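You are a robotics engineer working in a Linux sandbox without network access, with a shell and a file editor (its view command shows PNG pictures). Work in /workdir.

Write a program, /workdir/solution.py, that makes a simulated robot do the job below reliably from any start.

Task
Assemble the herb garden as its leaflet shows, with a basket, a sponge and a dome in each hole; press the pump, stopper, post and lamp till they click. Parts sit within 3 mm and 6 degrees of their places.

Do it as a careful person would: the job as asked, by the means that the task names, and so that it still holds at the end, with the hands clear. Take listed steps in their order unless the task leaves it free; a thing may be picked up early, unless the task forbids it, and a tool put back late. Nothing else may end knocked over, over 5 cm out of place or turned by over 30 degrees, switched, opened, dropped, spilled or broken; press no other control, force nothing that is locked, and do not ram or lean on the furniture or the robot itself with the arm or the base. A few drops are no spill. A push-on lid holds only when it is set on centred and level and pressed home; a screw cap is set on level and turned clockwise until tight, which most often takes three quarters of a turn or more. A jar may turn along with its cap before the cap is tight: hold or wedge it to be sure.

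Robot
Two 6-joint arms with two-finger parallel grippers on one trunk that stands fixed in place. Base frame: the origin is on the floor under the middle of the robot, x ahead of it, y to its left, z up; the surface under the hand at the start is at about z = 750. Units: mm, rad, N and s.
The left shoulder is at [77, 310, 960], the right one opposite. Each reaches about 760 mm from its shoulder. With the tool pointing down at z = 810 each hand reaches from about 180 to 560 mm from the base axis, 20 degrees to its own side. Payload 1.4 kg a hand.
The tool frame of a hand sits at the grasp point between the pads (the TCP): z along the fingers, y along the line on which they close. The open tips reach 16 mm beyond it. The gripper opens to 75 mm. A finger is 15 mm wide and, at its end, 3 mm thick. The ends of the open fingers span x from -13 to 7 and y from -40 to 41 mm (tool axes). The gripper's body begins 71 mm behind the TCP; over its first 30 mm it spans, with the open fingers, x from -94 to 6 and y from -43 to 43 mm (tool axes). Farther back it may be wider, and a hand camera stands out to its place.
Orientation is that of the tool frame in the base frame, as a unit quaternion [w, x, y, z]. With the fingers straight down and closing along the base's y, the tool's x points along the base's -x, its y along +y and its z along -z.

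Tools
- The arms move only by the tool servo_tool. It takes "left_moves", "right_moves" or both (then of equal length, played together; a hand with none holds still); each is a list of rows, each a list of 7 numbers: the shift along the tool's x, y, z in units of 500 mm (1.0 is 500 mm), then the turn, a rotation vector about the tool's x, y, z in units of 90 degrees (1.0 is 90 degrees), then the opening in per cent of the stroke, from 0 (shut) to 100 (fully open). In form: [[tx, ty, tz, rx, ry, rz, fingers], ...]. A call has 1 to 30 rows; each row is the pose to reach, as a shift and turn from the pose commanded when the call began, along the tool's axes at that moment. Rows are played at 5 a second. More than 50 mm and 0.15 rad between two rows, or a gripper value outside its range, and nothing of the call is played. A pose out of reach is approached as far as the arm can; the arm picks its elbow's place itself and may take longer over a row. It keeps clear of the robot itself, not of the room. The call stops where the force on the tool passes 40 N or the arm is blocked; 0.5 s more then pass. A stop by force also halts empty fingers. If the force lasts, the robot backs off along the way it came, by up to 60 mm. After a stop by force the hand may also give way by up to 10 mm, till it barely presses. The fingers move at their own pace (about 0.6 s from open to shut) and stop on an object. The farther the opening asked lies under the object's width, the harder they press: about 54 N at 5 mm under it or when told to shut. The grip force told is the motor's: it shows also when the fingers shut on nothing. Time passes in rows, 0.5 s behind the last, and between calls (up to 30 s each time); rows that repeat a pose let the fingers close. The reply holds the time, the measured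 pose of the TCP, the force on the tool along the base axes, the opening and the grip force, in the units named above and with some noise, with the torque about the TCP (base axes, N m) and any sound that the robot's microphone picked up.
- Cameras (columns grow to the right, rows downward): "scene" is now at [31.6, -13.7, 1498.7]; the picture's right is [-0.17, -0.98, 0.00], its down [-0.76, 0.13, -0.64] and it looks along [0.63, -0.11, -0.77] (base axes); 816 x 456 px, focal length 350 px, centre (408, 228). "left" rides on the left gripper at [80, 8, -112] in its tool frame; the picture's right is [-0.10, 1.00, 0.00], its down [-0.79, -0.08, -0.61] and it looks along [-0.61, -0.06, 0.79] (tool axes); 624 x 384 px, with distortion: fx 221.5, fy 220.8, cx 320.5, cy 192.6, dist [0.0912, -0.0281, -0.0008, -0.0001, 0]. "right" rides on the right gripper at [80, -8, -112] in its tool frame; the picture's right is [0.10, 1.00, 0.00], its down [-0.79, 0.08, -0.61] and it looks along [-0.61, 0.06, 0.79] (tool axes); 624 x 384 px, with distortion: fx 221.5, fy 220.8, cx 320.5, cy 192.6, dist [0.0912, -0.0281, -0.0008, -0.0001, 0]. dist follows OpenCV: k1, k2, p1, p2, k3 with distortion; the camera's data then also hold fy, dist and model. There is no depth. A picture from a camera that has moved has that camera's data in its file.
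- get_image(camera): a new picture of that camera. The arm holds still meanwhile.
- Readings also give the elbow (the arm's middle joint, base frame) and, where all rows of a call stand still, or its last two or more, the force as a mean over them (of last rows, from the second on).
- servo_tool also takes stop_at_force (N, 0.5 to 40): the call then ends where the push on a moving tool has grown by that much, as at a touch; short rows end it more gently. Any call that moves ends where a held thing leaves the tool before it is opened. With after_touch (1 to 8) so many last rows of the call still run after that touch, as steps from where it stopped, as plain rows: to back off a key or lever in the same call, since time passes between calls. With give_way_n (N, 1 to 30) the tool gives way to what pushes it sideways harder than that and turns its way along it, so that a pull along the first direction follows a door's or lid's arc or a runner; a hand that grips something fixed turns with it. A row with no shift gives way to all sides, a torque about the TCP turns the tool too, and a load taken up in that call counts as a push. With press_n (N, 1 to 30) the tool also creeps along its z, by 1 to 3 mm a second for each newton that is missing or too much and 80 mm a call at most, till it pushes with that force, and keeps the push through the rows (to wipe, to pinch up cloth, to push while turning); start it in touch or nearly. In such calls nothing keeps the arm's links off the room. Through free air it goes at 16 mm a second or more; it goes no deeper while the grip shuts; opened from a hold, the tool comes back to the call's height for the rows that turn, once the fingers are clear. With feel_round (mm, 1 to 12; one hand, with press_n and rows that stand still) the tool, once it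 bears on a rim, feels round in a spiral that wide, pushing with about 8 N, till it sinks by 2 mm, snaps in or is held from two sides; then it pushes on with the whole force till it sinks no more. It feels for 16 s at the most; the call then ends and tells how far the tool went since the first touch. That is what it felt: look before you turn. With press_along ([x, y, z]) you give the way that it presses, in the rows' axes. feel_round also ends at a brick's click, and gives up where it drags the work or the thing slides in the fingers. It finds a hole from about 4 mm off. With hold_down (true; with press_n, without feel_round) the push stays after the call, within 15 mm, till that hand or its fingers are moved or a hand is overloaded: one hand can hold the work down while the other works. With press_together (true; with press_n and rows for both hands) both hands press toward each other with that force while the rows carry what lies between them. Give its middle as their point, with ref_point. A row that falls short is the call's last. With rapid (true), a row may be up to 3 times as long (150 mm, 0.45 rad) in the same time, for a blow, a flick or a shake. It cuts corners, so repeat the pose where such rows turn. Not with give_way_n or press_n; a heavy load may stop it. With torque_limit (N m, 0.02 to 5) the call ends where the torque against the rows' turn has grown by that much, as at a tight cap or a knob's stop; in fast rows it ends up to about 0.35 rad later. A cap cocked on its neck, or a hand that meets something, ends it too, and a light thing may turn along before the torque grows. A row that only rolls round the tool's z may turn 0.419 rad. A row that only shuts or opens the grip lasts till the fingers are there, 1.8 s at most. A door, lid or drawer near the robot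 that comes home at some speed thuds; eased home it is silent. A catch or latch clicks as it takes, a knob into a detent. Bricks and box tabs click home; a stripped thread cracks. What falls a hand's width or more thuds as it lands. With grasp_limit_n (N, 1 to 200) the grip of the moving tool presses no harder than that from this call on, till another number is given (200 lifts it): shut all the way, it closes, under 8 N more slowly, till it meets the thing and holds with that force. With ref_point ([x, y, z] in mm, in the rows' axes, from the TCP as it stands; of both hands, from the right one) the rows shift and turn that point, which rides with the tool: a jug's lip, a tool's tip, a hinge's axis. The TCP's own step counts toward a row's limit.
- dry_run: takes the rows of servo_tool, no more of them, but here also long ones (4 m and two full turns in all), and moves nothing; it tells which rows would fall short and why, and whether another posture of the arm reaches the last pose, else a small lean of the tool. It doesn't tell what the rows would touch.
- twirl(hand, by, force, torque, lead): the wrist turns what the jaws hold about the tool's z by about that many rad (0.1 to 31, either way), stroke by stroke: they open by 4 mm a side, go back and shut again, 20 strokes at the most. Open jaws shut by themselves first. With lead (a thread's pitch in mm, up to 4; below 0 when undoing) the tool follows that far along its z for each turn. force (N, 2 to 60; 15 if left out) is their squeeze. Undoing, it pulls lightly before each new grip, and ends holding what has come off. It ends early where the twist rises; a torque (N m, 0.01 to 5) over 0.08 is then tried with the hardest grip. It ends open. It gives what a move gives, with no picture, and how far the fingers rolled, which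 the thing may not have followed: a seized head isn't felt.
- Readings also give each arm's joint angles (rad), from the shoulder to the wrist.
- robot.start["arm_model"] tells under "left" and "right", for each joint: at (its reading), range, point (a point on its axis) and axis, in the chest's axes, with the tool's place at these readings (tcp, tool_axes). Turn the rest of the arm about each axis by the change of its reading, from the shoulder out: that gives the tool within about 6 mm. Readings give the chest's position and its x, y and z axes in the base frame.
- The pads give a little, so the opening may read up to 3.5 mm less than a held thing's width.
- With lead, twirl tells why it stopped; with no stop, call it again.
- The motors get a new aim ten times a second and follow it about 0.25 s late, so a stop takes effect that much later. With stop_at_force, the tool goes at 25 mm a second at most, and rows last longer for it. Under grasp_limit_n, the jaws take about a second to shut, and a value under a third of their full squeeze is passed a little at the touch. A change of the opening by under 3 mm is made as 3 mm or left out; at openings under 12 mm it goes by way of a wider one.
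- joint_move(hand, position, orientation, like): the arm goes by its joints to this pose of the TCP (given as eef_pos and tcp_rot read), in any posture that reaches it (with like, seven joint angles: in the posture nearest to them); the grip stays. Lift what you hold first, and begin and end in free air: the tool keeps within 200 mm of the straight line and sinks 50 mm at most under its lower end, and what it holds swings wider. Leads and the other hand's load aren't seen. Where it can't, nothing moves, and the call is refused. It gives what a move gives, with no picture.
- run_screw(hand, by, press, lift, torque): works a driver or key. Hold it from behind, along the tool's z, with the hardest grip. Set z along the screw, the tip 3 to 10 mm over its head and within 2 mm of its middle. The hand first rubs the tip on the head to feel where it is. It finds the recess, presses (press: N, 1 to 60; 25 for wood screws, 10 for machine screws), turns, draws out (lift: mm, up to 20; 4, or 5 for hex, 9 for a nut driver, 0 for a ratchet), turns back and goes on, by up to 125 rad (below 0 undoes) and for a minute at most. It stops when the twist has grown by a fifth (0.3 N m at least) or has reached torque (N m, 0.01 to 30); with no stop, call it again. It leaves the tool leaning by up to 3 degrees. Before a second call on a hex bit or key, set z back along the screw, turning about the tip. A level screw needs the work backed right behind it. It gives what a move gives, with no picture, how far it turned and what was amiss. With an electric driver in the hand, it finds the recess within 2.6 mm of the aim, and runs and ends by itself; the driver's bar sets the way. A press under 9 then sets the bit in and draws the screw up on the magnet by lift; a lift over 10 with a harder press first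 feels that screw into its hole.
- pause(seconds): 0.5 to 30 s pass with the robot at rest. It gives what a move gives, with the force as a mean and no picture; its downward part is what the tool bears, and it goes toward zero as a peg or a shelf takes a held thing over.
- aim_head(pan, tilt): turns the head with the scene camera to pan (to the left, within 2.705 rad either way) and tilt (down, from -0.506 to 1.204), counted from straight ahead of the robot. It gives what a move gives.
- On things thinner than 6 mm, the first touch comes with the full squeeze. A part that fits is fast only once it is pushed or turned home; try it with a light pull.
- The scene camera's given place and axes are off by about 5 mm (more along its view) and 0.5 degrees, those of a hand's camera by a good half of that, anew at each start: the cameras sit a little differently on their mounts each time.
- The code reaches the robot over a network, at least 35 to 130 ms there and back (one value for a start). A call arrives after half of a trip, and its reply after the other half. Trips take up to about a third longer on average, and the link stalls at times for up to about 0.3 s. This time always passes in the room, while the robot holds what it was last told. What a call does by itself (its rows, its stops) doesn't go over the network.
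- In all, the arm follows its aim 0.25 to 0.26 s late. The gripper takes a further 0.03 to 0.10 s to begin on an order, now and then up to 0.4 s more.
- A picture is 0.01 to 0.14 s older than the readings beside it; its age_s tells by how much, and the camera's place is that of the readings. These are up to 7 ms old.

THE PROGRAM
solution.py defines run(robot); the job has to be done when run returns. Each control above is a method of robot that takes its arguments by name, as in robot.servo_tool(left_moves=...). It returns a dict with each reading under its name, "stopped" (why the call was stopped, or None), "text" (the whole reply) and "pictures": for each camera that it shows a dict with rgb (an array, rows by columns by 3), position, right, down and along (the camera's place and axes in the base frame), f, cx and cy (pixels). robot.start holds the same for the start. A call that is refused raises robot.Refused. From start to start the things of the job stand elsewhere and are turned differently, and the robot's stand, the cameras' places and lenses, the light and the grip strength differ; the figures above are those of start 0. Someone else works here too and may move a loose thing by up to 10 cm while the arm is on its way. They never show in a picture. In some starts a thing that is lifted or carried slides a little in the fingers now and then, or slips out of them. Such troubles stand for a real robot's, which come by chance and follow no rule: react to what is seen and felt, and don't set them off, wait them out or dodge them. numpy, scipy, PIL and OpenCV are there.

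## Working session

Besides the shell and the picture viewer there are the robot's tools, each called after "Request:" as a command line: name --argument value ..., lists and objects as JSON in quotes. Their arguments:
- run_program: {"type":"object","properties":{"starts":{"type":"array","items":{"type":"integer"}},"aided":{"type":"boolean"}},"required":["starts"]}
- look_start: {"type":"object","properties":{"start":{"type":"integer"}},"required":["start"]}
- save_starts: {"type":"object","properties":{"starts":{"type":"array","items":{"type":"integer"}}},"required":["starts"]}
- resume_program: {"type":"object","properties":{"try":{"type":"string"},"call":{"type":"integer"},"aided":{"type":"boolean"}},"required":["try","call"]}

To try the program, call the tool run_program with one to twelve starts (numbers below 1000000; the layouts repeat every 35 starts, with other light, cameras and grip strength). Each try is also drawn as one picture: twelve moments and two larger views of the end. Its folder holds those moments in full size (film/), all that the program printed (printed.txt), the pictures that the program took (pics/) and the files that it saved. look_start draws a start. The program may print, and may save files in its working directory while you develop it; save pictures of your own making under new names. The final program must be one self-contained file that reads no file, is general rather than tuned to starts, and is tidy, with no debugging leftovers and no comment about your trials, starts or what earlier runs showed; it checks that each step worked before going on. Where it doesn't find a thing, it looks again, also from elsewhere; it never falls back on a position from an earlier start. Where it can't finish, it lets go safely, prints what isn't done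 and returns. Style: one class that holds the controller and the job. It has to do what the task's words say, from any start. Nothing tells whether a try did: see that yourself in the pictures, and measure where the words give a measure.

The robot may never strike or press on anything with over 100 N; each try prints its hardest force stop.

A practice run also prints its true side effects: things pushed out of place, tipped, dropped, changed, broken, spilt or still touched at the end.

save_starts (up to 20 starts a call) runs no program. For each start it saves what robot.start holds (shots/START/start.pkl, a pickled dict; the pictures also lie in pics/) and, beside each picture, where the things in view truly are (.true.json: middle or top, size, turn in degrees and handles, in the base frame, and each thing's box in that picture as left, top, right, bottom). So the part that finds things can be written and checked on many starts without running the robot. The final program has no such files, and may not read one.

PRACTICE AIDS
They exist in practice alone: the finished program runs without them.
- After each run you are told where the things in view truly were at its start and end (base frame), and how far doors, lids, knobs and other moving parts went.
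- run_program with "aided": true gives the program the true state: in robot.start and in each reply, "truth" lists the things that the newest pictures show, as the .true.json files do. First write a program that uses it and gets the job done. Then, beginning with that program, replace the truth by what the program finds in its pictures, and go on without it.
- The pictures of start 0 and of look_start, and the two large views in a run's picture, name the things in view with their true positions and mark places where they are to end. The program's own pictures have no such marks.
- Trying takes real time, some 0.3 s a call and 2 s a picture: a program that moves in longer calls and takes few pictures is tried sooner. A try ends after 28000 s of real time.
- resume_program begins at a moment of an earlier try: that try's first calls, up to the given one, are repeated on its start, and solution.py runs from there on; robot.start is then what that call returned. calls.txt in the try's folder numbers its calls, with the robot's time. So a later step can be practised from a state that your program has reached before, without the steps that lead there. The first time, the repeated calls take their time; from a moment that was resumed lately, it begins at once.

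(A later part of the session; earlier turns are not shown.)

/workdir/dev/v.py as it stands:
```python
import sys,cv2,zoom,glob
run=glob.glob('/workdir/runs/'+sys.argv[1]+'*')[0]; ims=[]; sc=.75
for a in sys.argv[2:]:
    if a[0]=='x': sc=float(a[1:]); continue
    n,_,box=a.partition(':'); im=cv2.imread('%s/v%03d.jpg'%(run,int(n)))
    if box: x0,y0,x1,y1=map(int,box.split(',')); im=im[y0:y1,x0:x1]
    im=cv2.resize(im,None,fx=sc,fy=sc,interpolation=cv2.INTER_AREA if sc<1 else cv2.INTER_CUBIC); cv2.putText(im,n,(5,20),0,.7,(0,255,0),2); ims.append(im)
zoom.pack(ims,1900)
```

View /workdir/dev/m.png

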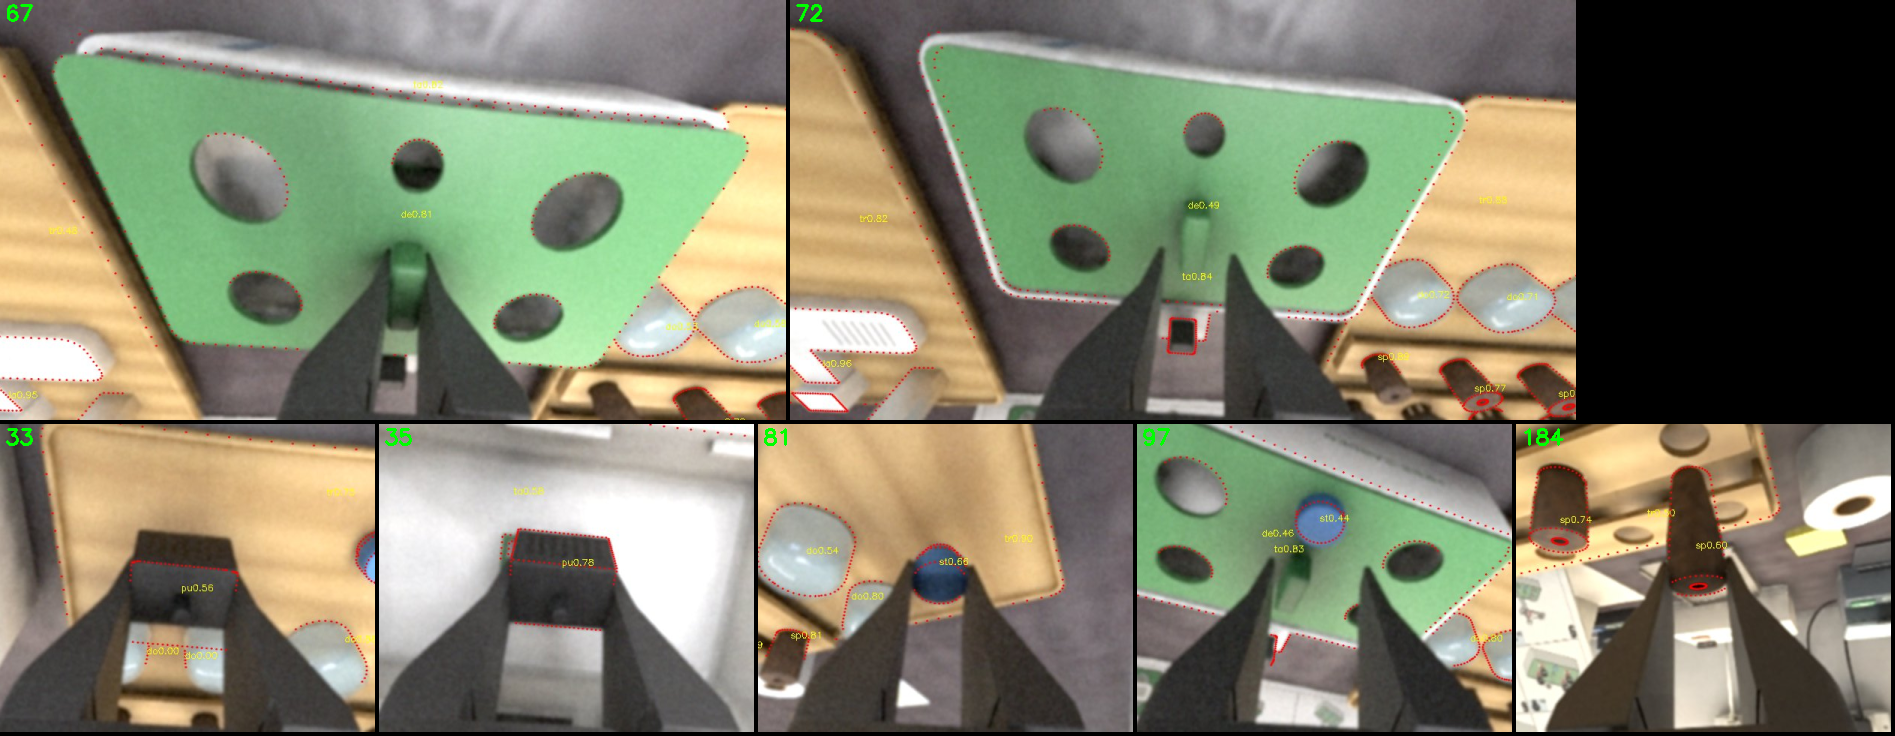

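```bash
cd /workdir/runs; sed -n '/^447 PLAN/,/^482/p' 015_start103/dev.txt | cut -c1-200; cd ../dev; python3 v.py 015_start103 459 464 465 466 x0.72
```

```text
447 PLAN lamp right at [ 555.8 -544.4  774. ] to [ 415.9 -220.8  985. ] yaw -0 -> -2 tilt 30 30 0.0s
450  look r  [  3.3   7.2  -0.5 |  1.1 -0.2 -0.1]  
450 confirm lamp 0.70
452  look r  [  0.0   0.5  -0.5 |  0.1 -0.1 -0.0]  
452 confirm lamp 0.69
453 down       r [ -0.0  -0.9   0.8 | -0.3 -0.2  0.1] F [-7.5  5.3  0.6] op 52.1  
456  look r FAILED [  0.0   0.0   0.0 |  0.0  0.0  0.0] held [  0.0  -0.0   0.0 |  0.0  0.0  0.0] 0.74 w[0. 0. 0.] la74
456  look r  [  0.0   0.0   0.0 |  0.0  0.0  0.0] held [  0.1   0.1   0.0 | -0.2  0.5  0.1] 0.74 w[-0.2  0.1 -0.1] la74
459 REFIT lamp 0.21 -> 0.45 [ -0.3  -0.2   0.4 | -0.7 -3.2 -0.3]
459  look r FAILED [  0.0   0.0   0.0 |  0.0  0.0  0.0] held [ -0.0  -0.0  -0.0 |  0.0  0.0  0.0] 0.52 w[0. 0. 0.] la51
459  look r  [  0.0   0.0   0.0 |  0.0  0.0  0.0] held [  0.0   0.1  -0.0 |  0.0 -0.0 -0.0] 0.52 w[-0.   0.1  0. ] la51
460  look l  [ -0.1  -0.9   0.2 | -0.1  0.0  0.0] held [ -0.0   0.0   0.0 |  0.1  0.0  0.0] 0.77 w[1.2 0.3 0.1] ta91 de90 la76 po73 st88 do73 do62 do52 do83
461  look s  [  0.5  -0.0   0.2 | -0.0  0.0  0.0] held [  0.1   0.0  -0.0 |  0.1 -0.1  0.0] 0.78 w[-0.8  1.4  0. ] ta89 de94 la77 po59 st89 do80 do69 do90 do76
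464  look r FAILED [  0.0   0.0   0.0 |  0.0  0.0  0.0] held [ -0.0  -0.0  -0.0 |  0.0  0.0  0.0] 0.57 w[0. 0. 0.] la56
464  look r  [ -0.1  -0.1  -0.0 | -0.0 -0.0  0.0] held [ -0.2   0.1   0.1 | -0.0  0.0  0.0] 0.56 w[ 0.1 -0.   0. ] la56
465  look l  [  0.1  -0.2  -0.0 |  0.0  0.0  0.0] held [  0.0   0.0   0.0 |  0.2 -0.0  0.0] 0.81 w[-0.9 -0.7  0.1] ta93 de92 la81 po72 st88 do75 do65 do52 do81
466  look s  [  0.0  -0.0  -0.1 | -0.0  0.0  0.0] held [ -0.1   0.0  -0.0 |  0.0  0.1  0.0] 0.80 w[0.3 0.1 0.2] ta87 de93 la80 po56 st90 do80 do70 do91 do76
466 hover      r [ -0.4   0.0   0.8 | -0.4  0.1 -0.3] F [-1.  -0.4 -3.3] op 31.6  
467 in 13      r [ -0.2  -0.8   3.8 |  0.0 -0.3 -0.0] F [3.3 1.1 3.2] op 31.6  
468 in 0       r [  5.3  -0.8  12.0 |  0.1 -2.3 -0.2] F [3.3 0.  6.7] op 31.6  
470  look r FAILED [  0.0   0.0   0.0 |  0.0  0.0  0.0] held [ -0.0   0.0   0.0 |  0.0  0.0  0.0] 0.56 w[0. 0. 0.] la56
470  look r  [  0.0   0.0   0.1 | -0.0  0.0 -0.0] held [  0.0   0.0   0.0 | -0.0 -0.1 -0.0] 0.56 w[ 0.  0. -0.] la56
471  look l  [  0.1  -0.2  -0.1 | -0.0  0.0  0.0] held [  0.0   0.0  -0.0 |  0.0 -0.0  0.0] 0.87 w[-0.5 -0.4 -0.1] ta93 de98 la86 po78 st88 do77 do59 do51 do79
472  look s  [  0.1  -0.0  -0.1 | -0.0  0.0  0.0] held [ -0.1   0.0  -0.0 |  0.0  0.0  0.0] 0.81 w[0.2 0.4 0.2] ta89 de93 la80 po56 st90 do80 do73 do93 do78
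472 hover      r [  0.2   0.5  -1.2 |  0.2 -0.1 -0.0] F [-3.8 -1.4 -5. ] op 31.6  
473 in 13      r [ -0.3  -0.9   1.6 | -0.1 -0.3 -0.1] F [4.  1.2 4.4] op 31.6  
474 in 0       r [  4.8  -0.2  11.5 |  0.1 -2.3 -0.2] F [1.7 0.  6.3] op 31.6  
477  look r FAILED [  0.0   0.0   0.0 |  0.0  0.0  0.0] held [ -0.0   0.0   0.0 |  0.0  0.0  0.0] 0.59 w[0. 0. 0.] la58
477  look r  [  0.0   0.0   0.0 | -0.0 -0.0 -0.0] held [  0.0   0.0   0.0 | -0.0 -0.0 -0.0] 0.59 w[ 0.  0. -0.] la59
478  look l  [ -0.0  -0.1  -0.2 | -0.0  0.0 -0.0] held [ -0.0   0.0   0.0 |  0.0  0.0 -0.0] 0.85 w[ 0.1 -0.3 -0.3] ta89 de98 la85 po73 st86 do75 do61 do51 do78
479  look s  [  0.1  -0.1  -0.0 |  0.0  0.0  0.0] held [ -0.1   0.0  -0.0 |  0.0 -0.0  0.0] 0.88 w[0.2 0.6 0.2] ta89 de93 la87 po60 st90 do80 do72 do93 do81
479 hover      r [  0.3   0.3  -0.4 | -0.0  0.0  0.1] F [1.6 1.2 0.8] op 31.6  
480 in 13      r [ -2.0  -0.7   2.3 | -0.2  0.0 -0.0] F [2.6 0.8 2.9] op 31.6  
481 in 0       r [  3.9   0.0  11.6 |  0.2 -2.0 -0.0] F [2.6 0.8 9.2] op 31.6  
484  look r FAILED [  0.0   0.0   0.0 |  0.0  0.0  0.0] held [ -0.0   0.0   0.0 |  0.0  0.0  0.0] 0.57 w[0. 0. 0.] la57
484  look r  [  0.0   0.0   0.0 | -0.0  0.0 -0.0] held [  0.0   0.0   0.0 | -0.0 -0.1 -0.0] 0.57 w[ 0.  0. -0.] la56
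485  look l  [ -0.1  -0.0  -0.1 | -0.0  0.0  0.0] held [ -0.0  -0.0   0.0 |  0.0 -0.0  0.0] 0.83 w[ 0.1 -0.6 -0.3] ta91 de98 la83 po73 st86 do78 do63 do55 do75
486  look s  [  0.1  -0.0  -0.0 | -0.0  0.0  0.0] held [ -0.0  -0.0  -0.0 |  0.0  0.0  0.0] 0.77 w[ 0.  -0.1  0.1] ta89 de95 la77 po59 st91 do80 do70 do94 do80
486 hover      r [ -0.5  -1.0  -0.6 | -0.0 -0.1 -0.1] F [-1.2 -1.1 -2.3] op 31.6  
490  look r FAILED [  0.0   0.0   0.0 |  0.0  0.0  0.0] held [ -0.0   0.0   0.0 |  0.0  0.0  0.0] 0.56 w[0. 0. 0.] tr30 la56
490  look r  [  0.0   0.0   0.0 | -0.0  0.0 -0.0] held [  0.0  -0.0   0.0 | -0.0 -0.0 -0.0] 0.57 w[ 0.  0. -0.] tr30 la56
491  look l  [  0.0  -0.2  -0.1 |  0.0  0.0 -0.0] held [ -0.0   0.0  -0.0 |  0.0 -0.2 -0.0] 0.88 w[-0.1  0.2  0.3] ta93 de96 la87 po74 st86 do77 do64 do55 do75
492  look s  [  0.1  -0.1   0.0 |  0.0  0.0  0.0] held [  0.0   0.0   0.0 |  0.0  0.0  0.0] 0.81 w[-0.   0.4 -0. ] ta90 de95 la80 po55 st90 do81 do72 do93 do82
492 hover      r [  0.4   0.7  -0.1 |  0.0 -0.2 -0.1] F [-0.1  0.5 -0.6] op 31.6  
493 in 13      r [  1.1  -1.9   5.1 | -0.2 -0.7 -0.0] F [1.3 2.3 2.9] op 31.6  
494 in 0       r [  6.2  -0.7  11.5 | -0.3 -2.3 -0.0] F [ 1.4 -1.3  7.4] op 31.6  
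498  look r FAILED [  0.0   0.0   0.0 |  0.0  0.0  0.0] held [ -0.0   0.0   0.0 |  0.0  0.0  0.0] 0.58 w[0. 0. 0.] la58
498  look r  [ -0.0   0.0  -0.0 | -0.0 -0.0 -0.0] held [ -0.0   0.0   0.0 | -0.0  0.1  0.0] 0.58 w[-0.  0. -0.] la58
499  look l  [ -0.0   0.0  -0.1 |  0.0 -0.0  0.0] held [ -0.0  -0.0  -0.0 | -0.0 -0.0  0.0] 0.82 w[ 0.2  0.2 -0. ] ta93 de91 la81 po74 st87 do74 do62 do53 do76
500  look s  [  0.1  -0.0  -0.0 |  0.0  0.0  0.0] held [  0.0  -0.0  -0.0 |  0.0 -0.0  0.0] 0.79 w[-0.1 -0.1  0. ] ta90 de95 la79 po62 st90 do80 do75 do93 do84
500 hover      r [  0.3   0.6   0.3 |  0.1  0.1  0.2] F [-1.5  0.  -2. ] op 31.6  
501 in 13      r [  1.7  -0.6   4.0 |  0.1 -0.9 -0.1] F [5.5 1.6 3.3] op 31.6  
502 in 0       r [  7.3   0.1  11.6 |  0.1 -2.4 -0.1] F [ 1.2 -0.2  8.1] op 31.6  
509  look r FAILED [  0.0   0.0   0.0 |  0.0  0.0  0.0] held [ -0.0   0.0   0.0 |  0.0  0.0  0.0] 0.58 w[0. 0. 0.] la57
509  look r  [  0.0   0.0  -0.0 | -0.0 -0.0 -0.0] held [  0.0   0.0  -0.0 | -0.0  0.0 -0.0] 0.58 w[-0.  0.  0.] la57
510  look l  [ -0.1  -0.1  -0.0 | -0.0 -0.0 -0.0] held [ -0.0  -0.0  -0.0 |  0.0 -0.0  0.0] 0.86 w[ 0.1 -0.2  0. ] ta93 de85 la86 po72 st89 do70 do59 do55 do79
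511  look s  [  0.1  -0.0  -0.0 |  0.0  0.0  0.0] held [ -0.0  -0.0   0.0 |  0.0  0.0  0.0] 0.77 w[ 0.1 -0.   0. ] ta90 de93 la76 po60 st91 do81 do70 do93 do84
511 hover      r [ -1.2  -0.8   0.5 | -0.1  0.1 -0.1] F [ 0.2 -0.1 -0.5] op 31.6  
513  look r FAILED [  0.0   0.0   0.0 |  0.0  0.0  0.0] held [ -0.0   0.0   0.0 |  0.0  0.0  0.0] 0.58 w[0. 0. 0.] tr41 la58
513  look r  [  0.0   0.1   0.0 | -0.0 -0.0 -0.0] held [  0.0  -0.0   0.0 | -0.0 -0.0 -0.0] 0.58 w[ 0.  0. -0.] tr41 la58
514  look l  [ -0.0   0.0   0.0 |  0.0 -0.0 -0.0] held [  0.0   0.0  -0.0 |  0.0 -0.0 -0.0] 0.86 w[-0.5 -0.1 -0.3] ta93 de95 la85 po75 st89 do72 do57 do54 do80
515  look s  [  0.1  -0.0  -0.0 |  0.0  0.0  0.0] held [ -0.0   0.0   0.0 |  0.0  0.0  0.0] 0.78 w[0.1 0.7 0.1] ta90 de95 la78 po64 st91 do80 do73 do92 do84
515 hover      r [ -0.6   0.9  -0.5 |  0.3  0.3  0.1] F [ 0.3  1.1 -2. ] op 31.6  
519  look r FAILED [  0.0   0.0   0.0 |  0.0  0.0  0.0] held [ -0.0   0.0   0.0 |  0.0  0.0  0.0] 0.58 w[0. 0. 0.] la57
519  look r  [  0.0   0.0  -0.0 | -0.0 -0.0 -0.0] held [  0.0   0.0   0.0 | -0.0  0.0 -0.0] 0.58 w[-0.  0. -0.] la57
520  look l  [ -0.1  -0.0   0.1 | -0.0 -0.0 -0.0] held [ -0.0  -0.0   0.0 | -0.0  0.1 -0.0] 0.84 w[-0.  -0.3  0.2] ta92 de97 la84 po73 st89 do74 do59 do56 do81
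521  look s  [  0.1  -0.0  -0.0 |  0.0  0.0  0.0] held [ -0.0   0.0   0.0 |  0.0  0.0  0.0] 0.79 w[-0.   0.2 -0. ] ta90 de95 la78 po64 st90 do81 do72 do93 do84
521 hover      r [  0.4   0.2  -0.6 | -0.0  0.1  0.2] F [ 0.2 -0.4 -0.9] op 31.6  
522 in 13      r [  0.7   0.7   4.8 |  0.2 -0.5  0.1] F [4.6 1.1 4.1] op 31.6  
523 in 0       r [  3.1   1.2  12.0 |  0.7 -2.1 -0.0] F [-0.1  0.6  4.5] op 31.6  
528  look r FAILED [  0.0   0.0   0.0 |  0.0  0.0  0.0] held [  0.0   0.0   0.0 |  0.0  0.0  0.0] 0.58 w[0. 0. 0.] la57
528  look r  [  0.0  -0.0   0.1 |  0.0  0.0 -0.0] held [ -0.0   0.0   0.0 |  0.0 -0.1 -0.0] 0.57 w[ 0.1 -0.   0. ] la56
529  look l  [ -0.1  -0.0  -0.0 | -0.0  0.0 -0.0] held [ -0.0  -0.0  -0.0 |  0.0 -0.1  0.0] 0.84 w[ 0.2 -0.3  0.4] ta92 de96 la84 po75 st89 do74 do62 do53 do79
530  look s  [  0.1  -0.0  -0.0 |  0.0  0.0  0.0] held [ -0.0  -0.0  -0.0 | -0.0  0.0 -0.0] 0.89 w[ 0.  -0.7  0. ] ta91 de95 la89 po56 st90 do80 do74 do93 do86
530 hover      r [ -0.2  -0.5  -0.3 | -0.1 -0.1 -0.1] F [-1.7 -0.4 -1.7] op 31.6  
531 in 13      r [ -2.3  -0.7   5.1 | -0.0 -0.5  0.0] F [3.8 0.  2.8] op 31.6  
532 in 0       r [  5.5  -2.3   8.7 | -0.4 -1.9 -0.5] F [-0.3  0.   5.2] op 31.6  
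535  look r FAILED [  0.0   0.0   0.0 |  0.0  0.0  0.0] held [  0.0   0.0   0.0 |  0.0  0.0  0.0] 0.57 w[0. 0. 0.] la56
535  look r  [  0.0   0.0   0.0 | -0.0 -0.0 -0.0] held [  0.0  -0.0   0.0 | -0.0  0.0  0.0] 0.57 w[-0. -0. -0.] la57
536  look l  [  0.0  -0.1  -0.2 | -0.0 -0.0 -0.0] held [  0.0   0.0  -0.0 |  0.0 -0.1 -0.0] 0.87 w[-0.1  0.3 -0.4] ta92 de85 la86 po74 st89 do72 do56 do52 do77
537  look s  [  0.1  -0.0   0.0 |  0.0  0.0  0.0] held [ -0.0   0.0   0.0 |  0.0  0.0  0.0] 0.78 w[-0.   0.3 -0. ] ta91 de93 la78 po37 st89 do81 do77 do92 do86
537 hover      r [ -0.2   0.6  -0.2 | -0.0 -0.0 -0.2] F [4.  0.4 0.9] op 31.6  
538 in 13      r [ -0.1  -0.3   9.5 |  0.2 -1.2  0.1] F [2.3 2.1 4.1] op 31.6  
542  look r FAILED [  0.0   0.0   0.0 |  0.0  0.0  0.0] held [  0.0   0.0   0.0 |  0.0  0.0  0.0] 0.60 w[0. 0. 0.] la60
542  look r  [  0.0  -0.0  -0.0 |  0.0  0.0  0.0] held [ -0.0  -0.0  -0.1 |  0.0 -0.0  0.0] 0.60 w[-0. -0.  0.] la60
543  look l  [ -0.1  -0.1  -0.1 | -0.0  0.0 -0.0] held [ -0.0  -0.0  -0.0 | -0.0 -0.1 -0.0] 0.84 w[0.3 0.6 0.1] ta91 de92 la83 po73 st89 do77 do52 do55 do76
544  look s  [  0.1  -0.0  -0.0 |  0.0  0.0  0.0] held [  0.0  -0.0   0.0 | -0.0  0.0  0.0] 0.77 w[-0.1 -0.2 -0.1] ta91 de95 la77 po67 st89 do80 do78 do93 do86
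544 hover      r [  0.2   0.9  -0.4 | -0.0  0.0  0.2] F [-2.4 -0.3 -2.9] op 31.6  
545 in 13      r [  1.5  -0.9   5.9 |  0.2 -1.1 -0.1] F [4.  1.3 2.7] op 31.6  
548  look r FAILED [  0.0   0.0   0.0 |  0.0  0.0  0.0] held [  0.0   0.0   0.0 |  0.0  0.0  0.0] 0.59 w[0. 0. 0.] la58
548  look r  [  0.0   0.0  -0.0 | -0.0 -0.0 -0.0] held [  0.0   0.0   0.0 | -0.0  0.0 -0.0] 0.59 w[-0.  0. -0.] la58
549  look l  [  0.0  -0.1   0.0 | -0.0 -0.0 -0.0] held [  0.0   0.0  -0.0 |  0.0 -0.0 -0.0] 0.82 w[-0.   0.3 -0.2] ta92 de89 la81 po72 st90 do75 do55 do60 do78
550  look s  [  0.1  -0.0  -0.0 |  0.0  0.0  0.0] held [  0.0   0.0   0.0 |  0.0  0.0  0.0] 0.76 w[-0.1  0.  -0.1] ta91 de93 la76 po73 st89 do82 do78 do93 do87
550 hover      r [  0.0   0.5  -0.7 |  0.1  0.1  0.1] F [-3.3  0.3 -3.9] op 31.6  
551 in 13      r [  2.4   0.3   4.3 |  0.0 -0.8 -0.2] F [3.  0.5 3.3] op 31.6  
552 in 0       r [  3.4   2.3  13.0 |  0.8 -2.3  0.1] F [ 2.7 -0.3  6.5] op 31.6  
557  look r FAILED [  0.0   0.0   0.0 |  0.0  0.0  0.0] held [  0.0   0.0   0.0 |  0.0  0.0  0.0] 0.57 w[0. 0. 0.] la56
557  look r  [ -0.0  -0.0  -0.0 |  0.0 -0.0  0.0] held [ -0.0   0.0   0.0 |  0.0  0.0 -0.0] 0.56 w[0. 0. 0.] la56
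558  look l  [ -0.1   0.0  -0.0 |  0.0  0.0  0.0] held [ -0.0  -0.0  -0.0 | -0.0 -0.0 -0.0] 0.91 w[-0.  -0.1  0.4] ta92 de96 la90 po72 st91 do74 do62 do60 do77
559  look s  [  0.0  -0.0  -0.0 |  0.0  0.0  0.0] held [ -0.1  -0.0  -0.0 | -0.0  0.0  0.0] 0.83 w[ 0.1 -0.8  0. ] ta91 de94 la82 po59 st89 do82 do78 do92 do86
559 hover      r [  0.7  -0.7   1.3 | -0.0 -0.2  0.1] F [-2.9 -0.7 -3.5] op 31.6  
560 in 13      r [  1.9   1.7   6.9 |  0.6 -1.0 -0.1] F [ 3.2 -0.1  3.4] op 31.6  
564  look r FAILED [  0.0   0.0   0.0 |  0.0  0.0  0.0] held [  0.0   0.0   0.0 |  0.0  0.0  0.0] 0.60 w[0. 0. 0.] la59
564  look r  [  0.0  -0.0   0.0 |  0.0  0.0  0.0] held [  0.1   0.0   0.0 |  0.0 -0.0  0.0] 0.59 w[-0. -0. -0.] la59
565  look l  [  0.0  -0.0  -0.1 |  0.0 -0.0 -0.0] held [  0.0   0.0  -0.0 |  0.0 -0.1 -0.0] 0.85 w[-0.3  0.4 -0.1] ta92 de87 la85 po70 st90 do71 do62 do57 do76
566  look s  [  0.0  -0.0  -0.0 |  0.0  0.0  0.0] held [ -0.1   0.0  -0.0 |  0.0  0.1  0.0] 0.86 w[0.2 0.1 0.2] ta91 de92 la85 po61 st90 do81 do78 do92 do86
566 hover      r [ -0.4   0.1  -1.0 | -0.1 -0.0 -0.1] F [-1.2 -0.8 -2.9] op 31.6  
567 in 13      r [ -2.6   0.7   3.8 |  0.2 -0.0  0.0] F [3.6 2.  4.4] op 31.6  
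568 in 0       r [  8.6   0.5  10.9 |  0.1 -2.6 -0.2] F [2.6 1.7 7.9] op 31.6  
569 SETBACK the lamp does not go into its seat
574 REFIT lamp 0.27 -> 0.46 [  0.3   0.3  -0.3 | -0.8 -2.1 -0.3]
574  look r FAILED [  0.0   0.0   0.0 |  0.0  0.0  0.0] held [  0.0   0.0   0.0 |  0.0  0.0  0.0] 0.53 w[0. 0. 0.] la53
574  look r  [  0.0   0.0   0.0 |  0.0  0.0  0.0] held [ -0.1  -0.1   0.1 |  0.1 -0.1  0.0] 0.53 w[ 0.1 -0.1 -0. ] la53
575  look l  [ -0.6  -0.3  -0.1 | -0.0  0.0 -0.1] held [ -0.2  -0.0   0.1 |  0.4 -0.2  0.1] 0.75 w[ 1.  -0.3 -0.1] ta91 de95 la74 po71 st92 do73 do59 do57 do76
576  look s  [  0.0  -0.0  -0.0 |  0.0  0.0  0.0] held [  0.0   0.0   0.0 | -0.0  0.1  0.0] 0.82 w[-0.2  0.2 -0.1] ta91 de94 la82 po50 st90 do81 do78 do92 do85
580  look r FAILED [  0.0   0.0   0.0 |  0.0  0.0  0.0] held [  0.0   0.0   0.0 |  0.0  0.0  0.0] 0.62 w[0. 0. 0.] la62
580  look r  [ -0.0  -0.1   0.1 |  0.0  0.0  0.0] held [ -0.0  -0.0   0.0 |  0.1 -0.1  0.0] 0.61 w[ 0.  -0.1  0.1] la61
581  look l  [  0.1   0.0  -0.1 | -0.0 -0.0  0.0] held [  0.0  -0.0   0.0 |  0.0  0.0  0.0] 0.88 w[-0.3 -0.4 -0.3] ta90 de87 la88 po75 st89 do76 do59 do55 do77
582  look s  [  0.0  -0.0  -0.0 |  0.0  0.0  0.0] held [ -0.1   0.0  -0.0 |  0.0  0.0  0.0] 0.81 w[0.3 0.4 0.2] ta92 de94 la81 po62 st90 do82 do79 do92 do86
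582 hover      r [  0.3  -0.0  -0.6 |  0.0 -0.0  0.0] F [2.7 0.2 1.3] op 31.6  
583 in 13      r [  0.1  -0.5   1.9 |  0.2 -0.5 -0.0] F [4.4 2.1 3.3] op 31.6  
584 in 0       r [  5.4   0.6  11.3 |  0.2 -2.0 -0.0] F [ 1.1 -0.9  7.9] op 31.6  
586  look r FAILED [  0.0   0.0   0.0 |  0.0  0.0  0.0] held [  0.0   0.0   0.0 |  0.0  0.0  0.0] 0.61 w[0. 0. 0.] la61
586  look r  [  0.1  -0.2   0.1 |  0.0  0.0  0.0] held [  0.1  -0.0  -0.0 |  0.1 -0.2  0.1] 0.60 w[-0.  -0.1  0. ] la60
587  look l  [ -0.0  -0.1  -0.0 | -0.0 -0.0 -0.0] held [ -0.0   0.0  -0.0 |  0.0 -0.1 -0.0] 0.86 w[-0.1  0.1  0.3] ta90 de96 la85 po80 st91 do77 do59 do54 do74
588  look s  [  0.0  -0.0  -0.0 |  0.0  0.0  0.0] held [ -0.1  -0.0  -0.0 | -0.0  0.0 -0.0] 0.80 w[ 0.1 -0.3  0.1] ta92 de94 la79 po61 st90 do82 do78 do92 do86
588 hover      r [ -0.1   0.1  -2.4 | -0.1  0.1 -0.0] F [-3.5 -1.1 -4. ] op 31.6  
589 in 13      r [ -0.2  -0.2   2.1 | -0.1  0.1 -0.0] F [3.5 1.4 1.9] op 31.6  
590 in 0       r [  1.0  -0.4  13.1 |  0.3 -1.8 -0.1] F [2.8 1.8 7.6] op 31.6  
595  look r FAILED [  0.0   0.0   0.0 |  0.0  0.0  0.0] held [  0.0   0.0   0.0 |  0.0  0.0  0.0] 0.58 w[0. 0. 0.] la57
595  look r  [  0.0  -0.1   0.1 |  0.0  0.0  0.0] held [ -0.0  -0.0   0.0 |  0.1 -0.1  0.0] 0.58 w[ 0. -0.  0.] la57
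< truncated lines 132-251 >
...|  0.0 -0.0  0.0] 0.89 w[ 0.1 -0.2  0.3] ta92 de92 la89 po75 st89 do78 do61 do59 do65
736  look s  [  0.0  -0.0  -0.0 |  0.0  0.0  0.0] held [ -0.1  -0.0  -0.0 | -0.0  0.0  0.0] 0.87 w[ 0.2 -0.1  0.1] ta92 de95 la87 po55 st90 do80 do74 do92 do85
736 hover      r [  0.1  -0.1  -0.3 |  0.1  0.3  0.1] F [ 0.1  1.1 -1.9] op 31.6  
737 in 13      r [  1.2  -0.3  10.0 |  0.1 -1.5  0.1] F [3.3 1.9 5.9] op 31.6  
740  look r FAILED [  0.0   0.0   0.0 |  0.0  0.0  0.0] held [  0.0   0.0   0.0 |  0.0  0.0  0.0] 0.62 w[0. 0. 0.] la61
740  look r  [  0.0  -0.0   0.0 |  0.0  0.0  0.0] held [  0.1  -0.0  -0.0 |  0.0 -0.0 -0.0] 0.62 w[-0. -0.  0.] la61
741  look l  [ -0.0   0.1  -0.1 | -0.0 -0.0  0.0] held [  0.0  -0.0   0.0 |  0.0  0.0  0.0] 0.88 w[-0.3 -0.3 -0.5] ta93 de91 la87 po75 st92 do77 do66 do59 do66
742  look s  [  0.0  -0.0  -0.0 |  0.0  0.0  0.0] held [ -0.1  -0.0  -0.0 | -0.0  0.0  0.0] 0.82 w[ 0.1 -0.2  0.1] ta92 de95 la82 po51 st90 do79 do75 do92 do85
742 hover      r [ -0.5  -0.1  -0.5 |  0.0  0.0  0.1] F [ 1.3 -0.2 -0.7] op 31.6  
743 in 13      r [  0.8  -1.9   5.3 | -0.4 -0.9 -0.1] F [3.3 1.7 2.6] op 31.6  
744 in 0       r [  6.8  -3.3  11.0 | -0.5 -2.1 -0.4] F [-0.9  0.8  7.2] op 31.6  
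749  look r FAILED [  0.0   0.0   0.0 |  0.0  0.0  0.0] held [  0.0   0.0   0.0 |  0.0  0.0  0.0] 0.60 w[0. 0. 0.] la60
749  look r  [  0.0  -0.0   0.0 |  0.0  0.0 -0.0] held [  0.0   0.0  -0.0 |  0.0 -0.1 -0.0] 0.60 w[0. 0. 0.] la60
750  look l  [ -0.0  -0.1   0.0 | -0.0 -0.0  0.0] held [  0.0   0.0  -0.0 |  0.0 -0.1  0.0] 0.89 w[-0.1  0.3  0.1] ta94 de99 la88 po71 st90 do78 do59 do58 do64
751  look s  [  0.0  -0.0  -0.0 | -0.0  0.0  0.0] held [ -0.1  -0.0   0.0 | -0.0  0.1  0.0] 0.78 w[ 0.1 -0.   0.1] ta93 de95 la78 po63 st90 do79 do75 do92 do83
751 hover      r [  0.2   0.3   0.2 | -0.1 -0.1 -0.1] F [ 2.1  1.2 -0.2] op 31.6  
752 in 13      r [  1.9  -0.7   4.7 | -0.1 -1.2 -0.0] F [3.9 1.4 3.1] op 31.6  
753 in 0       r [  6.0  -1.0  12.1 | -0.1 -2.6 -0.1] F [1.2 0.8 8.2] op 31.6  
756  look r FAILED [  0.0   0.0   0.0 |  0.0  0.0  0.0] held [  0.0   0.0   0.0 |  0.0  0.0  0.0] 0.62 w[0. 0. 0.] la61
756  look r  [  0.0  -0.0   0.0 |  0.0 -0.0 -0.0] held [  0.1   0.0   0.0 |  0.0 -0.0 -0.0] 0.61 w[-0.  0. -0.] la61
757  look l  [ -0.0  -0.0  -0.0 | -0.0 -0.0  0.0] held [  0.0  -0.0  -0.0 | -0.0  0.0 -0.0] 0.83 w[-0.4  0.1  0.1] ta93 de99 la83 po72 st92 do78 do57 do61 do64
758  look s  [  0.0  -0.0  -0.0 | -0.0  0.0  0.0] held [ -0.1   0.0   0.0 |  0.0  0.1  0.0] 0.76 w[0.3 0.4 0.1] ta92 de95 la76 po64 st90 do77 do75 do92 do84
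758 hover      r [  0.0   1.2  -0.4 |  0.1 -0.1  0.0] F [1.5 1.4 0.4] op 31.6  
761  look r FAILED [  0.0   0.0   0.0 |  0.0  0.0  0.0] held [  0.0   0.0   0.0 |  0.0  0.0  0.0] 0.62 w[0. 0. 0.] la62
761  look r  [  0.0  -0.0   0.0 |  0.0  0.0  0.0] held [  0.0   0.0  -0.0 |  0.0 -0.1 -0.0] 0.61 w[0. 0. 0.] la61
762  look l  [ -0.0  -0.0  -0.0 | -0.0 -0.0  0.0] held [ -0.0  -0.0  -0.0 |  0.0 -0.1  0.0] 0.88 w[ 0.1 -0.   0.1] ta93 de99 la87 po74 st92 do78 do54 do59 do66
763  look s  [  0.0  -0.0  -0.0 | -0.0  0.0  0.0] held [ -0.0  -0.0   0.0 | -0.0  0.0 -0.0] 0.72 w[ 0.  -0.4 -0.1] ta92 de95 la72 po68 st90 do77 do73 do93 do83
763 hover      r [  0.8  -0.2  -0.1 | -0.0 -0.2  0.0] F [ 0.8 -0.8 -1.1] op 31.6  
764 in 13      r [  2.4   1.4   5.3 |  0.4 -1.2  0.1] F [4.3 1.6 2.7] op 31.6  
765 in 0       r [  8.2   1.2  12.1 |  0.6 -2.5 -0.2] F [1.8 1.5 7.7] op 31.6  
770  look r FAILED [  0.0   0.0   0.0 |  0.0  0.0  0.0] held [  0.0   0.0   0.0 |  0.0  0.0  0.0] 0.62 w[0. 0. 0.] la61
770  look r  [  0.0  -0.0   0.0 |  0.0 -0.0  0.0] held [  0.1   0.0  -0.0 |  0.0  0.0  0.0] 0.61 w[-0. -0. -0.] la60
771  look l  [  0.0  -0.0  -0.0 |  0.0 -0.0  0.0] held [ -0.0   0.0  -0.0 |  0.0 -0.1 -0.0] 0.91 w[0.2 0.  0.3] ta93 de98 la91 po72 st89 do77 do58 do64 do69
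772  look s  [  0.0  -0.0   0.0 |  0.0  0.0  0.0] held [  0.0  -0.0   0.0 | -0.0  0.0  0.0] 0.78 w[-0.  -0.1 -0.1] ta92 de95 la77 po60 st90 do77 do73 do91 do85
772 hover      r [  0.1  -0.8   0.9 | -0.0 -0.3 -0.2] F [2.  0.3 0.1] op 31.6  
773 in 13      r [  2.3   0.5   9.6 |  0.2 -1.4  0.1] F [4.3 0.2 5.8] op 31.6  
776  look r FAILED [  0.0   0.0   0.0 |  0.0  0.0  0.0] held [  0.0   0.0   0.0 |  0.0  0.0  0.0] 0.60 w[0. 0. 0.] la60
776  look r  [  0.0  -0.0  -0.0 |  0.0  0.0  0.0] held [ -0.0   0.0  -0.0 |  0.0  0.0  0.0] 0.61 w[-0. -0.  0.] la60
777  look l  [ -0.0   0.0  -0.0 |  0.0 -0.0  0.0] held [ -0.0  -0.0   0.0 | -0.0  0.0  0.0] 0.88 w[ 0.2 -0.3 -0.1] ta93 de98 la87 po74 st92 do76 do59 do62 do68
778  look s  [  0.0  -0.0  -0.0 | -0.0  0.0  0.0] held [ -0.1  -0.0  -0.0 | -0.0  0.0  0.0] 0.87 w[ 0.2 -0.3  0.1] ta92 de95 la87 po60 st90 do78 do74 do92 do84
778 hover      r [  0.3  -0.4  -0.7 |  0.1  0.1 -0.1] F [-5.8 -1.8 -5.2] op 31.6  
779 in 13      r [  1.9  -0.3   9.9 |  0.3 -1.6 -0.2] F [2.7 1.  5.4] op 31.6  
780 SETBACK the lamp does not go into its seat
785  look r FAILED [  0.0   0.0   0.0 |  0.0  0.0  0.0] held [  0.0   0.0   0.0 |  0.0  0.0  0.0] 0.57 w[0. 0. 0.] la57
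785  look r  [ -0.0   0.1   0.0 |  0.0  0.0 -0.0] held [ -0.0   0.0   0.1 |  0.0 -0.0 -0.1] 0.57 w[ 0.1  0.  -0. ] la57
786  look l  [  0.2   0.2  -0.1 |  0.0 -0.0  0.0] held [  0.0   0.0   0.0 |  0.0  0.0  0.0] 0.79 w[-0.7 -0.2 -0.1] ta93 de88 la78 po69 st91 do76 do56 do55 do72
787  look s  [  0.0  -0.0  -0.0 |  0.0  0.0  0.0] held [ -0.0   0.0   0.0 | -0.0  0.1  0.0] 0.79 w[ 0.1  0.1 -0. ] ta93 de95 la78 po47 st90 do81 do74 do91 do84
789  look r FAILED [  0.0   0.0   0.0 |  0.0  0.0  0.0] held [  0.0   0.0   0.0 |  0.0  0.0  0.0] 0.62 w[0. 0. 0.] la62
789  look r  [  0.1  -0.0   0.0 |  0.0  0.0  0.0] held [  0.1   0.0  -0.0 |  0.0 -0.1  0.0] 0.62 w[-0. -0.  0.] la61
790  look l  [ -0.1   0.1   0.0 | -0.0  0.0  0.0] held [ -0.0   0.0   0.0 |  0.0 -0.0  0.0] 0.89 w[ 0.4 -0.5 -0. ] ta93 de89 la89 po74 st92 do79 do58 do60 do71
791  look s  [  0.0  -0.0  -0.0 |  0.0  0.0  0.0] held [ -0.0  -0.0   0.0 |  0.0  0.0  0.0] 0.82 w[-0.  -0.1 -0. ] ta93 de95 la82 po61 st90 do81 do75 do92 do84
791 hover      r [  0.4  -0.7   1.0 | -0.1  0.0 -0.1] F [ 0.6  0.3 -0.8] op 31.6  
792 in 13      r [  0.0  -0.4   2.6 |  0.1 -0.3 -0.1] F [3.7 0.7 3.6] op 31.6  
793 in 0       r [  4.6   0.3  12.2 |  0.3 -2.7  0.1] F [2.9 0.5 8. ] op 31.6  
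795  look r FAILED [  0.0   0.0   0.0 |  0.0  0.0  0.0] held [  0.0   0.0   0.0 |  0.0  0.0  0.0] 0.62 w[0. 0. 0.] la61
795  look r  [  0.0   0.0   0.0 |  0.0  0.0 -0.0] held [  0.0   0.0   0.0 | -0.0 -0.0 -0.0] 0.62 w[0. 0. 0.] la61
796  look l  [  0.0  -0.1  -0.1 | -0.0  0.0 -0.0] held [  0.0   0.0  -0.0 | -0.0 -0.1 -0.0] 0.89 w[-0.2  0.3  0.4] ta93 de89 la88 po75 st89 do78 do62 do57 do69
797  look s  [  0.0  -0.0  -0.0 | -0.0  0.0  0.0] held [ -0.1   0.0   0.0 | -0.0  0.0  0.0] 0.81 w[0.2 0.2 0.1] ta93 de95 la81 po56 st89 do81 do75 do92 do83
797 hover      r [ -0.3   1.0  -0.5 |  0.3 -0.1  0.1] F [-4.2 -1.2 -3.9] op 31.6  
798 in 13      r [ -0.3   0.4   2.9 | -0.0 -0.6  0.2] F [5.7 0.3 4.5] op 31.6  
799 in 0       r [  7.7  -0.4  11.5 |  0.1 -2.3 -0.0] F [ 3.6 -0.2  8.6] op 31.6  
802  look r FAILED [  0.0   0.0   0.0 |  0.0  0.0  0.0] held [  0.0   0.0   0.0 |  0.0  0.0  0.0] 0.59 w[0. 0. 0.] la59
802  look r  [  0.0  -0.0   0.0 | -0.0  0.0  0.0] held [  0.1   0.0  -0.0 | -0.0 -0.0  0.0] 0.59 w[-0.  0.  0.] la58
803  look l  [  0.0  -0.1  -0.1 | -0.0  0.0 -0.0] held [  0.0   0.0   0.0 | -0.0 -0.0 -0.0] 0.88 w[-0.2 -0.1 -0.5] ta93 de91 la87 po76 st91 do78 do57 do54 do70
804  look s  [  0.0  -0.0  -0.0 | -0.0  0.0  0.0] held [ -0.0   0.0   0.0 | -0.0  0.0  0.0] 0.82 w[0.1 0.1 0. ] ta93 de95 la81 po59 st90 do80 do75 do92 do84
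804 hover      r [  0.2   0.2  -1.4 | -0.2 -0.0 -0.1] F [ 0.6  0.5 -0.7] op 31.6  
805 in 13      r [ -1.2  -0.1   4.6 |  0.1 -0.3  0.2] F [3.3 1.3 5.2] op 31.6  
806 in 0       r [  5.3   0.1  11.1 | -0.1 -2.1 -0.2] F [1.4 0.3 7.8] op 31.6  
809  look r FAILED [  0.0   0.0   0.0 |  0.0  0.0  0.0] held [  0.0   0.0   0.0 |  0.0  0.0  0.0] 0.61 w[0. 0. 0.] la61
809  look r  [  0.0   0.0   0.0 | -0.0  0.0 -0.0] held [  0.0  -0.0  -0.0 | -0.0 -0.1 -0.0] 0.61 w[0. 0. 0.] la60
810  look l  [ -0.0   0.1   0.2 | -0.0 -0.0 -0.0] held [  0.0   0.0   0.0 |  0.0  0.0 -0.0] 0.90 w[-0.3 -0.  -0.1] ta94 de90 la89 po73 st88 do77 do57 do53 do71
811  look s  [  0.0  -0.0   0.0 |  0.0  0.0  0.0] held [  0.0   0.0   0.0 | -0.0  0.0  0.0] 0.83 w[-0.   0.4 -0.1] ta93 de95 la82 po57 st91 do78 do75 do91 do83
811 hover      r [ -0.2  -0.1   1.0 |  0.2  0.0 -0.1] F [2.2 0.5 0.7] op 31.6  
812 in 13      r [ -0.6  -1.0   1.8 | -0.4 -0.2  0.0] F [3.7 0.2 3. ] op 31.6  
813 in 0       r [  2.6  -1.0  12.4 |  0.0 -1.9 -0.2] F [2.4 0.4 7.6] op 31.6  
817  look r FAILED [  0.0   0.0   0.0 |  0.0  0.0  0.0] held [  0.0   0.0   0.0 |  0.0  0.0  0.0] 0.62 w[0. 0. 0.] la62
817  look r  [ -0.0  -0.0   0.0 |  0.0 -0.0  0.0] held [ -0.0   0.0   0.0 |  0.0  0.0  0.0] 0.61 w[ 0. -0. -0.] la61
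818  look l  [ -0.0  -0.0  -0.1 |  0.0 -0.0 -0.0] held [ -0.0   0.0  -0.0 | -0.0 -0.1 -0.0] 0.89 w[0.2 0.4 0.1] ta93 de90 la89 po73 st89 do75 do61 do56 do69
819  look s  [  0.0  -0.0  -0.0 |  0.0  0.0  0.0] held [  0.0  -0.0   0.0 | -0.0  0.0  0.0] 0.80 w[-0.  -0.1 -0.1] ta93 de96 la79 po58 st91 do79 do75 do91 do83
819 hover      r [  0.1   0.8  -0.3 |  0.1 -0.2  0.3] F [-2.6  0.  -3.1] op 31.6  
820 in 13      r [  1.6  -0.6   2.8 | -0.1 -0.8  0.0] F [7.  3.3 4.3] op 31.6  
821 in 0       r [  5.1   0.3  12.2 |  0.3 -2.2  0.1] F [2.  0.9 6.6] op 31.6  
824  look r FAILED [  0.0   0.0   0.0 |  0.0  0.0  0.0] held [  0.0   0.0   0.0 |  0.0  0.0  0.0] 0.63 w[0. 0. 0.] la62
824  look r  [ -0.0  -0.0  -0.0 | -0.0 -0.0  0.0] held [  0.0   0.0   0.0 |  0.0  0.0  0.0] 0.62 w[-0.  0. -0.] la61
825  look l  [ -0.1   0.0   0.1 |  0.0 -0.0  0.0] held [  0.0   0.0   0.0 |  0.0 -0.0 -0.0] 0.89 w[-0.1 -0.2 -0.3] ta90 de83 la88 po71 st89 do78 do61 do56 do74
826  look s  [  0.0  -0.0  -0.0 |  0.0  0.0  0.0] held [ -0.0   0.0   0.0 |  0.0  0.0  0.0] 0.79 w[0.  0.6 0.1] ta92 de95 la78 po63 st91 do77 do73 do92 do85
826 hover      r [ -0.3  -0.4  -0.5 | -0.0  0.1 -0.0] F [ 2.1  0.7 -0.1] op 31.6  
827 in 13      r [  0.5   0.7   4.9 |  0.4 -0.7  0.2] F [7.1 2.6 4.9] op 31.6  
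828 in 0       r [  7.5   1.9  11.1 |  0.6 -2.5 -0.3] F [2.  1.1 7.1] op 31.6  
831  look r FAILED [  0.0   0.0   0.0 |  0.0  0.0  0.0] held [  0.0   0.0   0.0 |  0.0  0.0  0.0] 0.63 w[0. 0. 0.] la62
831  look r  [  0.0  -0.0   0.0 |  0.0  0.0  0.0] held [ -0.0  -0.0   0.0 |  0.0 -0.0  0.0] 0.62 w[ 0. -0.  0.] la61
832  look l  [ -0.0   0.1   0.1 |  0.0 -0.0  0.0] held [  0.0  -0.0  -0.0 | -0.0  0.0  0.0] 0.87 w[-0.3 -0.4  0.3] ta91 de92 la86 po72 st88 do77 do61 do56 do71
833  look s  [  0.0  -0.0  -0.0 | -0.0  0.0  0.0] held [ -0.1  -0.0  -0.0 | -0.0  0.0 -0.0] 0.86 w[ 0.1 -0.7  0. ] ta93 de95 la86 po55 st91 do80 do74 do91 do84
833 hover      r [ -0.5  -0.8   0.7 | -0.1  0.0 -0.2] F [ 0.7  0.6 -0.5] op 31.6  
834 in 13      r [ -3.8  -1.5   2.7 | -0.1  0.4 -0.0] F [3.5 0.5 2.5] op 31.6  
835 in 0       r [  4.8  -1.0  11.6 |  0.0 -2.1 -0.3] F [2.4 0.3 8.4] op 31.6  
839  look r FAILED [  0.0   0.0   0.0 |  0.0  0.0  0.0] held [  0.0   0.0   0.0 |  0.0  0.0  0.0] 0.63 w[0. 0. 0.] la63
839  look r  [  0.0   0.0   0.0 |  0.0  0.0 -0.0] held [  0.0   0.0   0.0 |  0.0 -0.1 -0.0] 0.62 w[0. 0. 0.] la62
840  look l  [ -0.1   0.0  -0.0 |  0.0  0.0 -0.0] held [ -0.0  -0.0   0.0 |  0.0 -0.0  0.0] 0.90 w[ 0.1 -0.2 -0.4] ta92 de91 la90 po78 st88 do78 do65 do55 do66
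841  look s  [  0.0  -0.0  -0.0 |  0.0  0.0  0.0] held [ -0.1   0.0  -0.0 | -0.0  0.0  0.0] 0.84 w[0.2 0.4 0.2] ta92 de95 la83 po49 st91 do80 do71 do92 do85
841 hover      r [ -0.1  -0.4  -1.6 | -0.0  0.4 -0.1] F [1.9 0.8 1.4] op 31.6  
842 in 13      r [  0.7  -1.9   5.2 | -0.4 -1.1 -0.1] F [3.8 0.3 3.5] op 31.6  
843 in 0       r [  4.0  -2.6  11.7 | -0.3 -2.1 -0.4] F [2.  0.3 8.8] op 31.6  
846  look r FAILED [  0.0   0.0   0.0 |  0.0  0.0  0.0] held [  0.0   0.0   0.0 |  0.0  0.0  0.0] 0.63 w[0. 0. 0.] la62
846  look r  [  0.1   0.0   0.0 |  0.0  0.0 -0.0] held [  0.1   0.0   0.0 | -0.0 -0.1 -0.0] 0.62 w[-0.  0. -0.] la61
847  look l  [  0.0  -0.1   0.0 | -0.0 -0.0 -0.0] held [ -0.0   0.0  -0.0 | -0.0 -0.1 -0.0] 0.91 w[-0.2  0.3  0.5] ta90 de90 la91 po74 st87 do83 do59 do58 do63
848  look s  [  0.0  -0.0   0.0 |  0.0  0.0  0.0] held [ -0.0   0.0   0.0 | -0.0  0.1  0.0] 0.78 w[0.  0.3 0. ] ta93 de95 la77 po61 st92 do81 do74 do89 do84
848 hover      r [ -0.1   0.1   0.9 | -0.1 -0.3 -0.1] F [3.  1.1 1.3] op 31.6  
849 in 13      r [  1.5  -0.1   6.3 |  0.3 -0.8  0.1] F [5.  0.9 4.4] op 31.6  
853  look r FAILED [  0.0   0.0   0.0 |  0.0  0.0  0.0] held [  0.0   0.0   0.0 |  0.0  0.0  0.0] 0.63 w[0. 0. 0.] la63
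853  look r  [  0.0  -0.0   0.0 |  0.0  0.0  0.0] held [  0.0   0.0  -0.0 |  0.0 -0.1 -0.0] 0.62 w[0. 0. 0.] la62
854  look l  [ -0.0  -0.1   0.0 |  0.0 -0.0 -0.0] held [ -0.0   0.0  -0.0 | -0.0 -0.1 -0.0] 0.94 w[0.1 0.5 0.2] ta90 de89 la94 po74 st86 do78 do63 do59 do65
855  look s  [  0.0  -0.0   0.0 | -0.0  0.0  0.0] held [ -0.0  -0.0   0.0 | -0.0  0.0  0.0] 0.70 w[ 0. -0. -0.] ta92 de95 la69 po67 st91 do79 do70 do90 do84
855 hover      r [ -0.2  -0.1   0.9 | -0.1 -0.3  0.2] F [-0.5  0.2 -1. ] op 31.6  
856 in 13      r [  2.7   1.9   3.5 |  0.3 -0.8  0.1] F [4.  2.  2.1] op 31.6  
857 in 0       r [  3.9   1.5  14.0 |  0.6 -2.3  0.1] F [3.3 1.9 8.4] op 31.6  
860  look r FAILED [  0.0   0.0   0.0 |  0.0  0.0  0.0] held [  0.0   0.0   0.0 |  0.0  0.0  0.0] 0.65 w[0. 0. 0.] la64
860  look r  [  0.0  -0.1  -0.0 |  0.0 -0.0  0.0] held [  0.0   0.0  -0.0 |  0.0  0.0  0.0] 0.64 w[-0. -0.  0.] la64
861  look l  [ -0.0   0.0   0.0 |  0.0 -0.0 -0.0] held [  0.0   0.0   0.0 |  0.0 -0.0 -0.0] 0.86 w[-0.  -0.1 -0.5] ta90 de90 la85 po76 st87 do79 do64 do60 do68
862  look s  [  0.0  -0.0   0.0 | -0.0  0.0  0.0] held [ -0.0   0.0   0.0 | -0.0  0.0  0.0] 0.77 w[0.1 0.2 0. ] ta92 de95 la77 po57 st91 do79 do70 do89 do83
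862 hover      r [ -0.3   0.7  -1.1 |  0.1  0.4  0.1] F [ 0.9  1.2 -0.7] op 31.6  
863 in 13      r [  0.6  -0.9   9.7 |  0.0 -1.4 -0.1] F [5.  2.  6.4] op 31.6  
868  look r FAILED [  0.0   0.0   0.0 |  0.0  0.0  0.0] held [  0.0   0.0   0.0 |  0.0  0.0  0.0] 0.62 w[0. 0. 0.] la61
868  look r  [  0.0  -0.1   0.0 |  0.0  0.0  0.0] held [  0.1   0.0  -0.0 |  0.0 -0.0  0.0] 0.62 w[-0. -0.  0.] la61
869  look l  [ -0.1  -0.0  -0.0 | -0.0 -0.0  0.0] held [  0.0  -0.0   0.0 |  0.0  0.0  0.0] 0.89 w[-0.1 -0.3  0.1] ta91 de84 la88 po75 st88 do81 do60 do57 do71
870  look s  [  0.0  -0.0  -0.0 |  0.0  0.0  0.0] held [ -0.1  -0.0  -0.0 | -0.0  0.0  0.0] 0.84 w[0.1 0.  0.1] ta92 de95 la84 po63 st91 do80 do69 do89 do83
870 hover      r [ -0.2  -0.5   0.1 |  0.0  0.1 -0.1] F [2.3 1.  0.5] op 31.6  
871 in 13      r [ -1.2   0.6   7.3 |  0.3 -0.7  0.0] F [2.3 1.8 4.2] op 31.6  
872 SETBACK the lamp does not go into its seat
875  look s  [ -0.3  -0.1  -0.0 |  0.0 -0.0 -0.0] held [  0.0   0.0   0.0 |  0.1 -0.2  0.0] 0.35 w[ 2.8  3.4 -1.4] ta94 de95 la35 po40 st89 do70 do53 do69 do69
```

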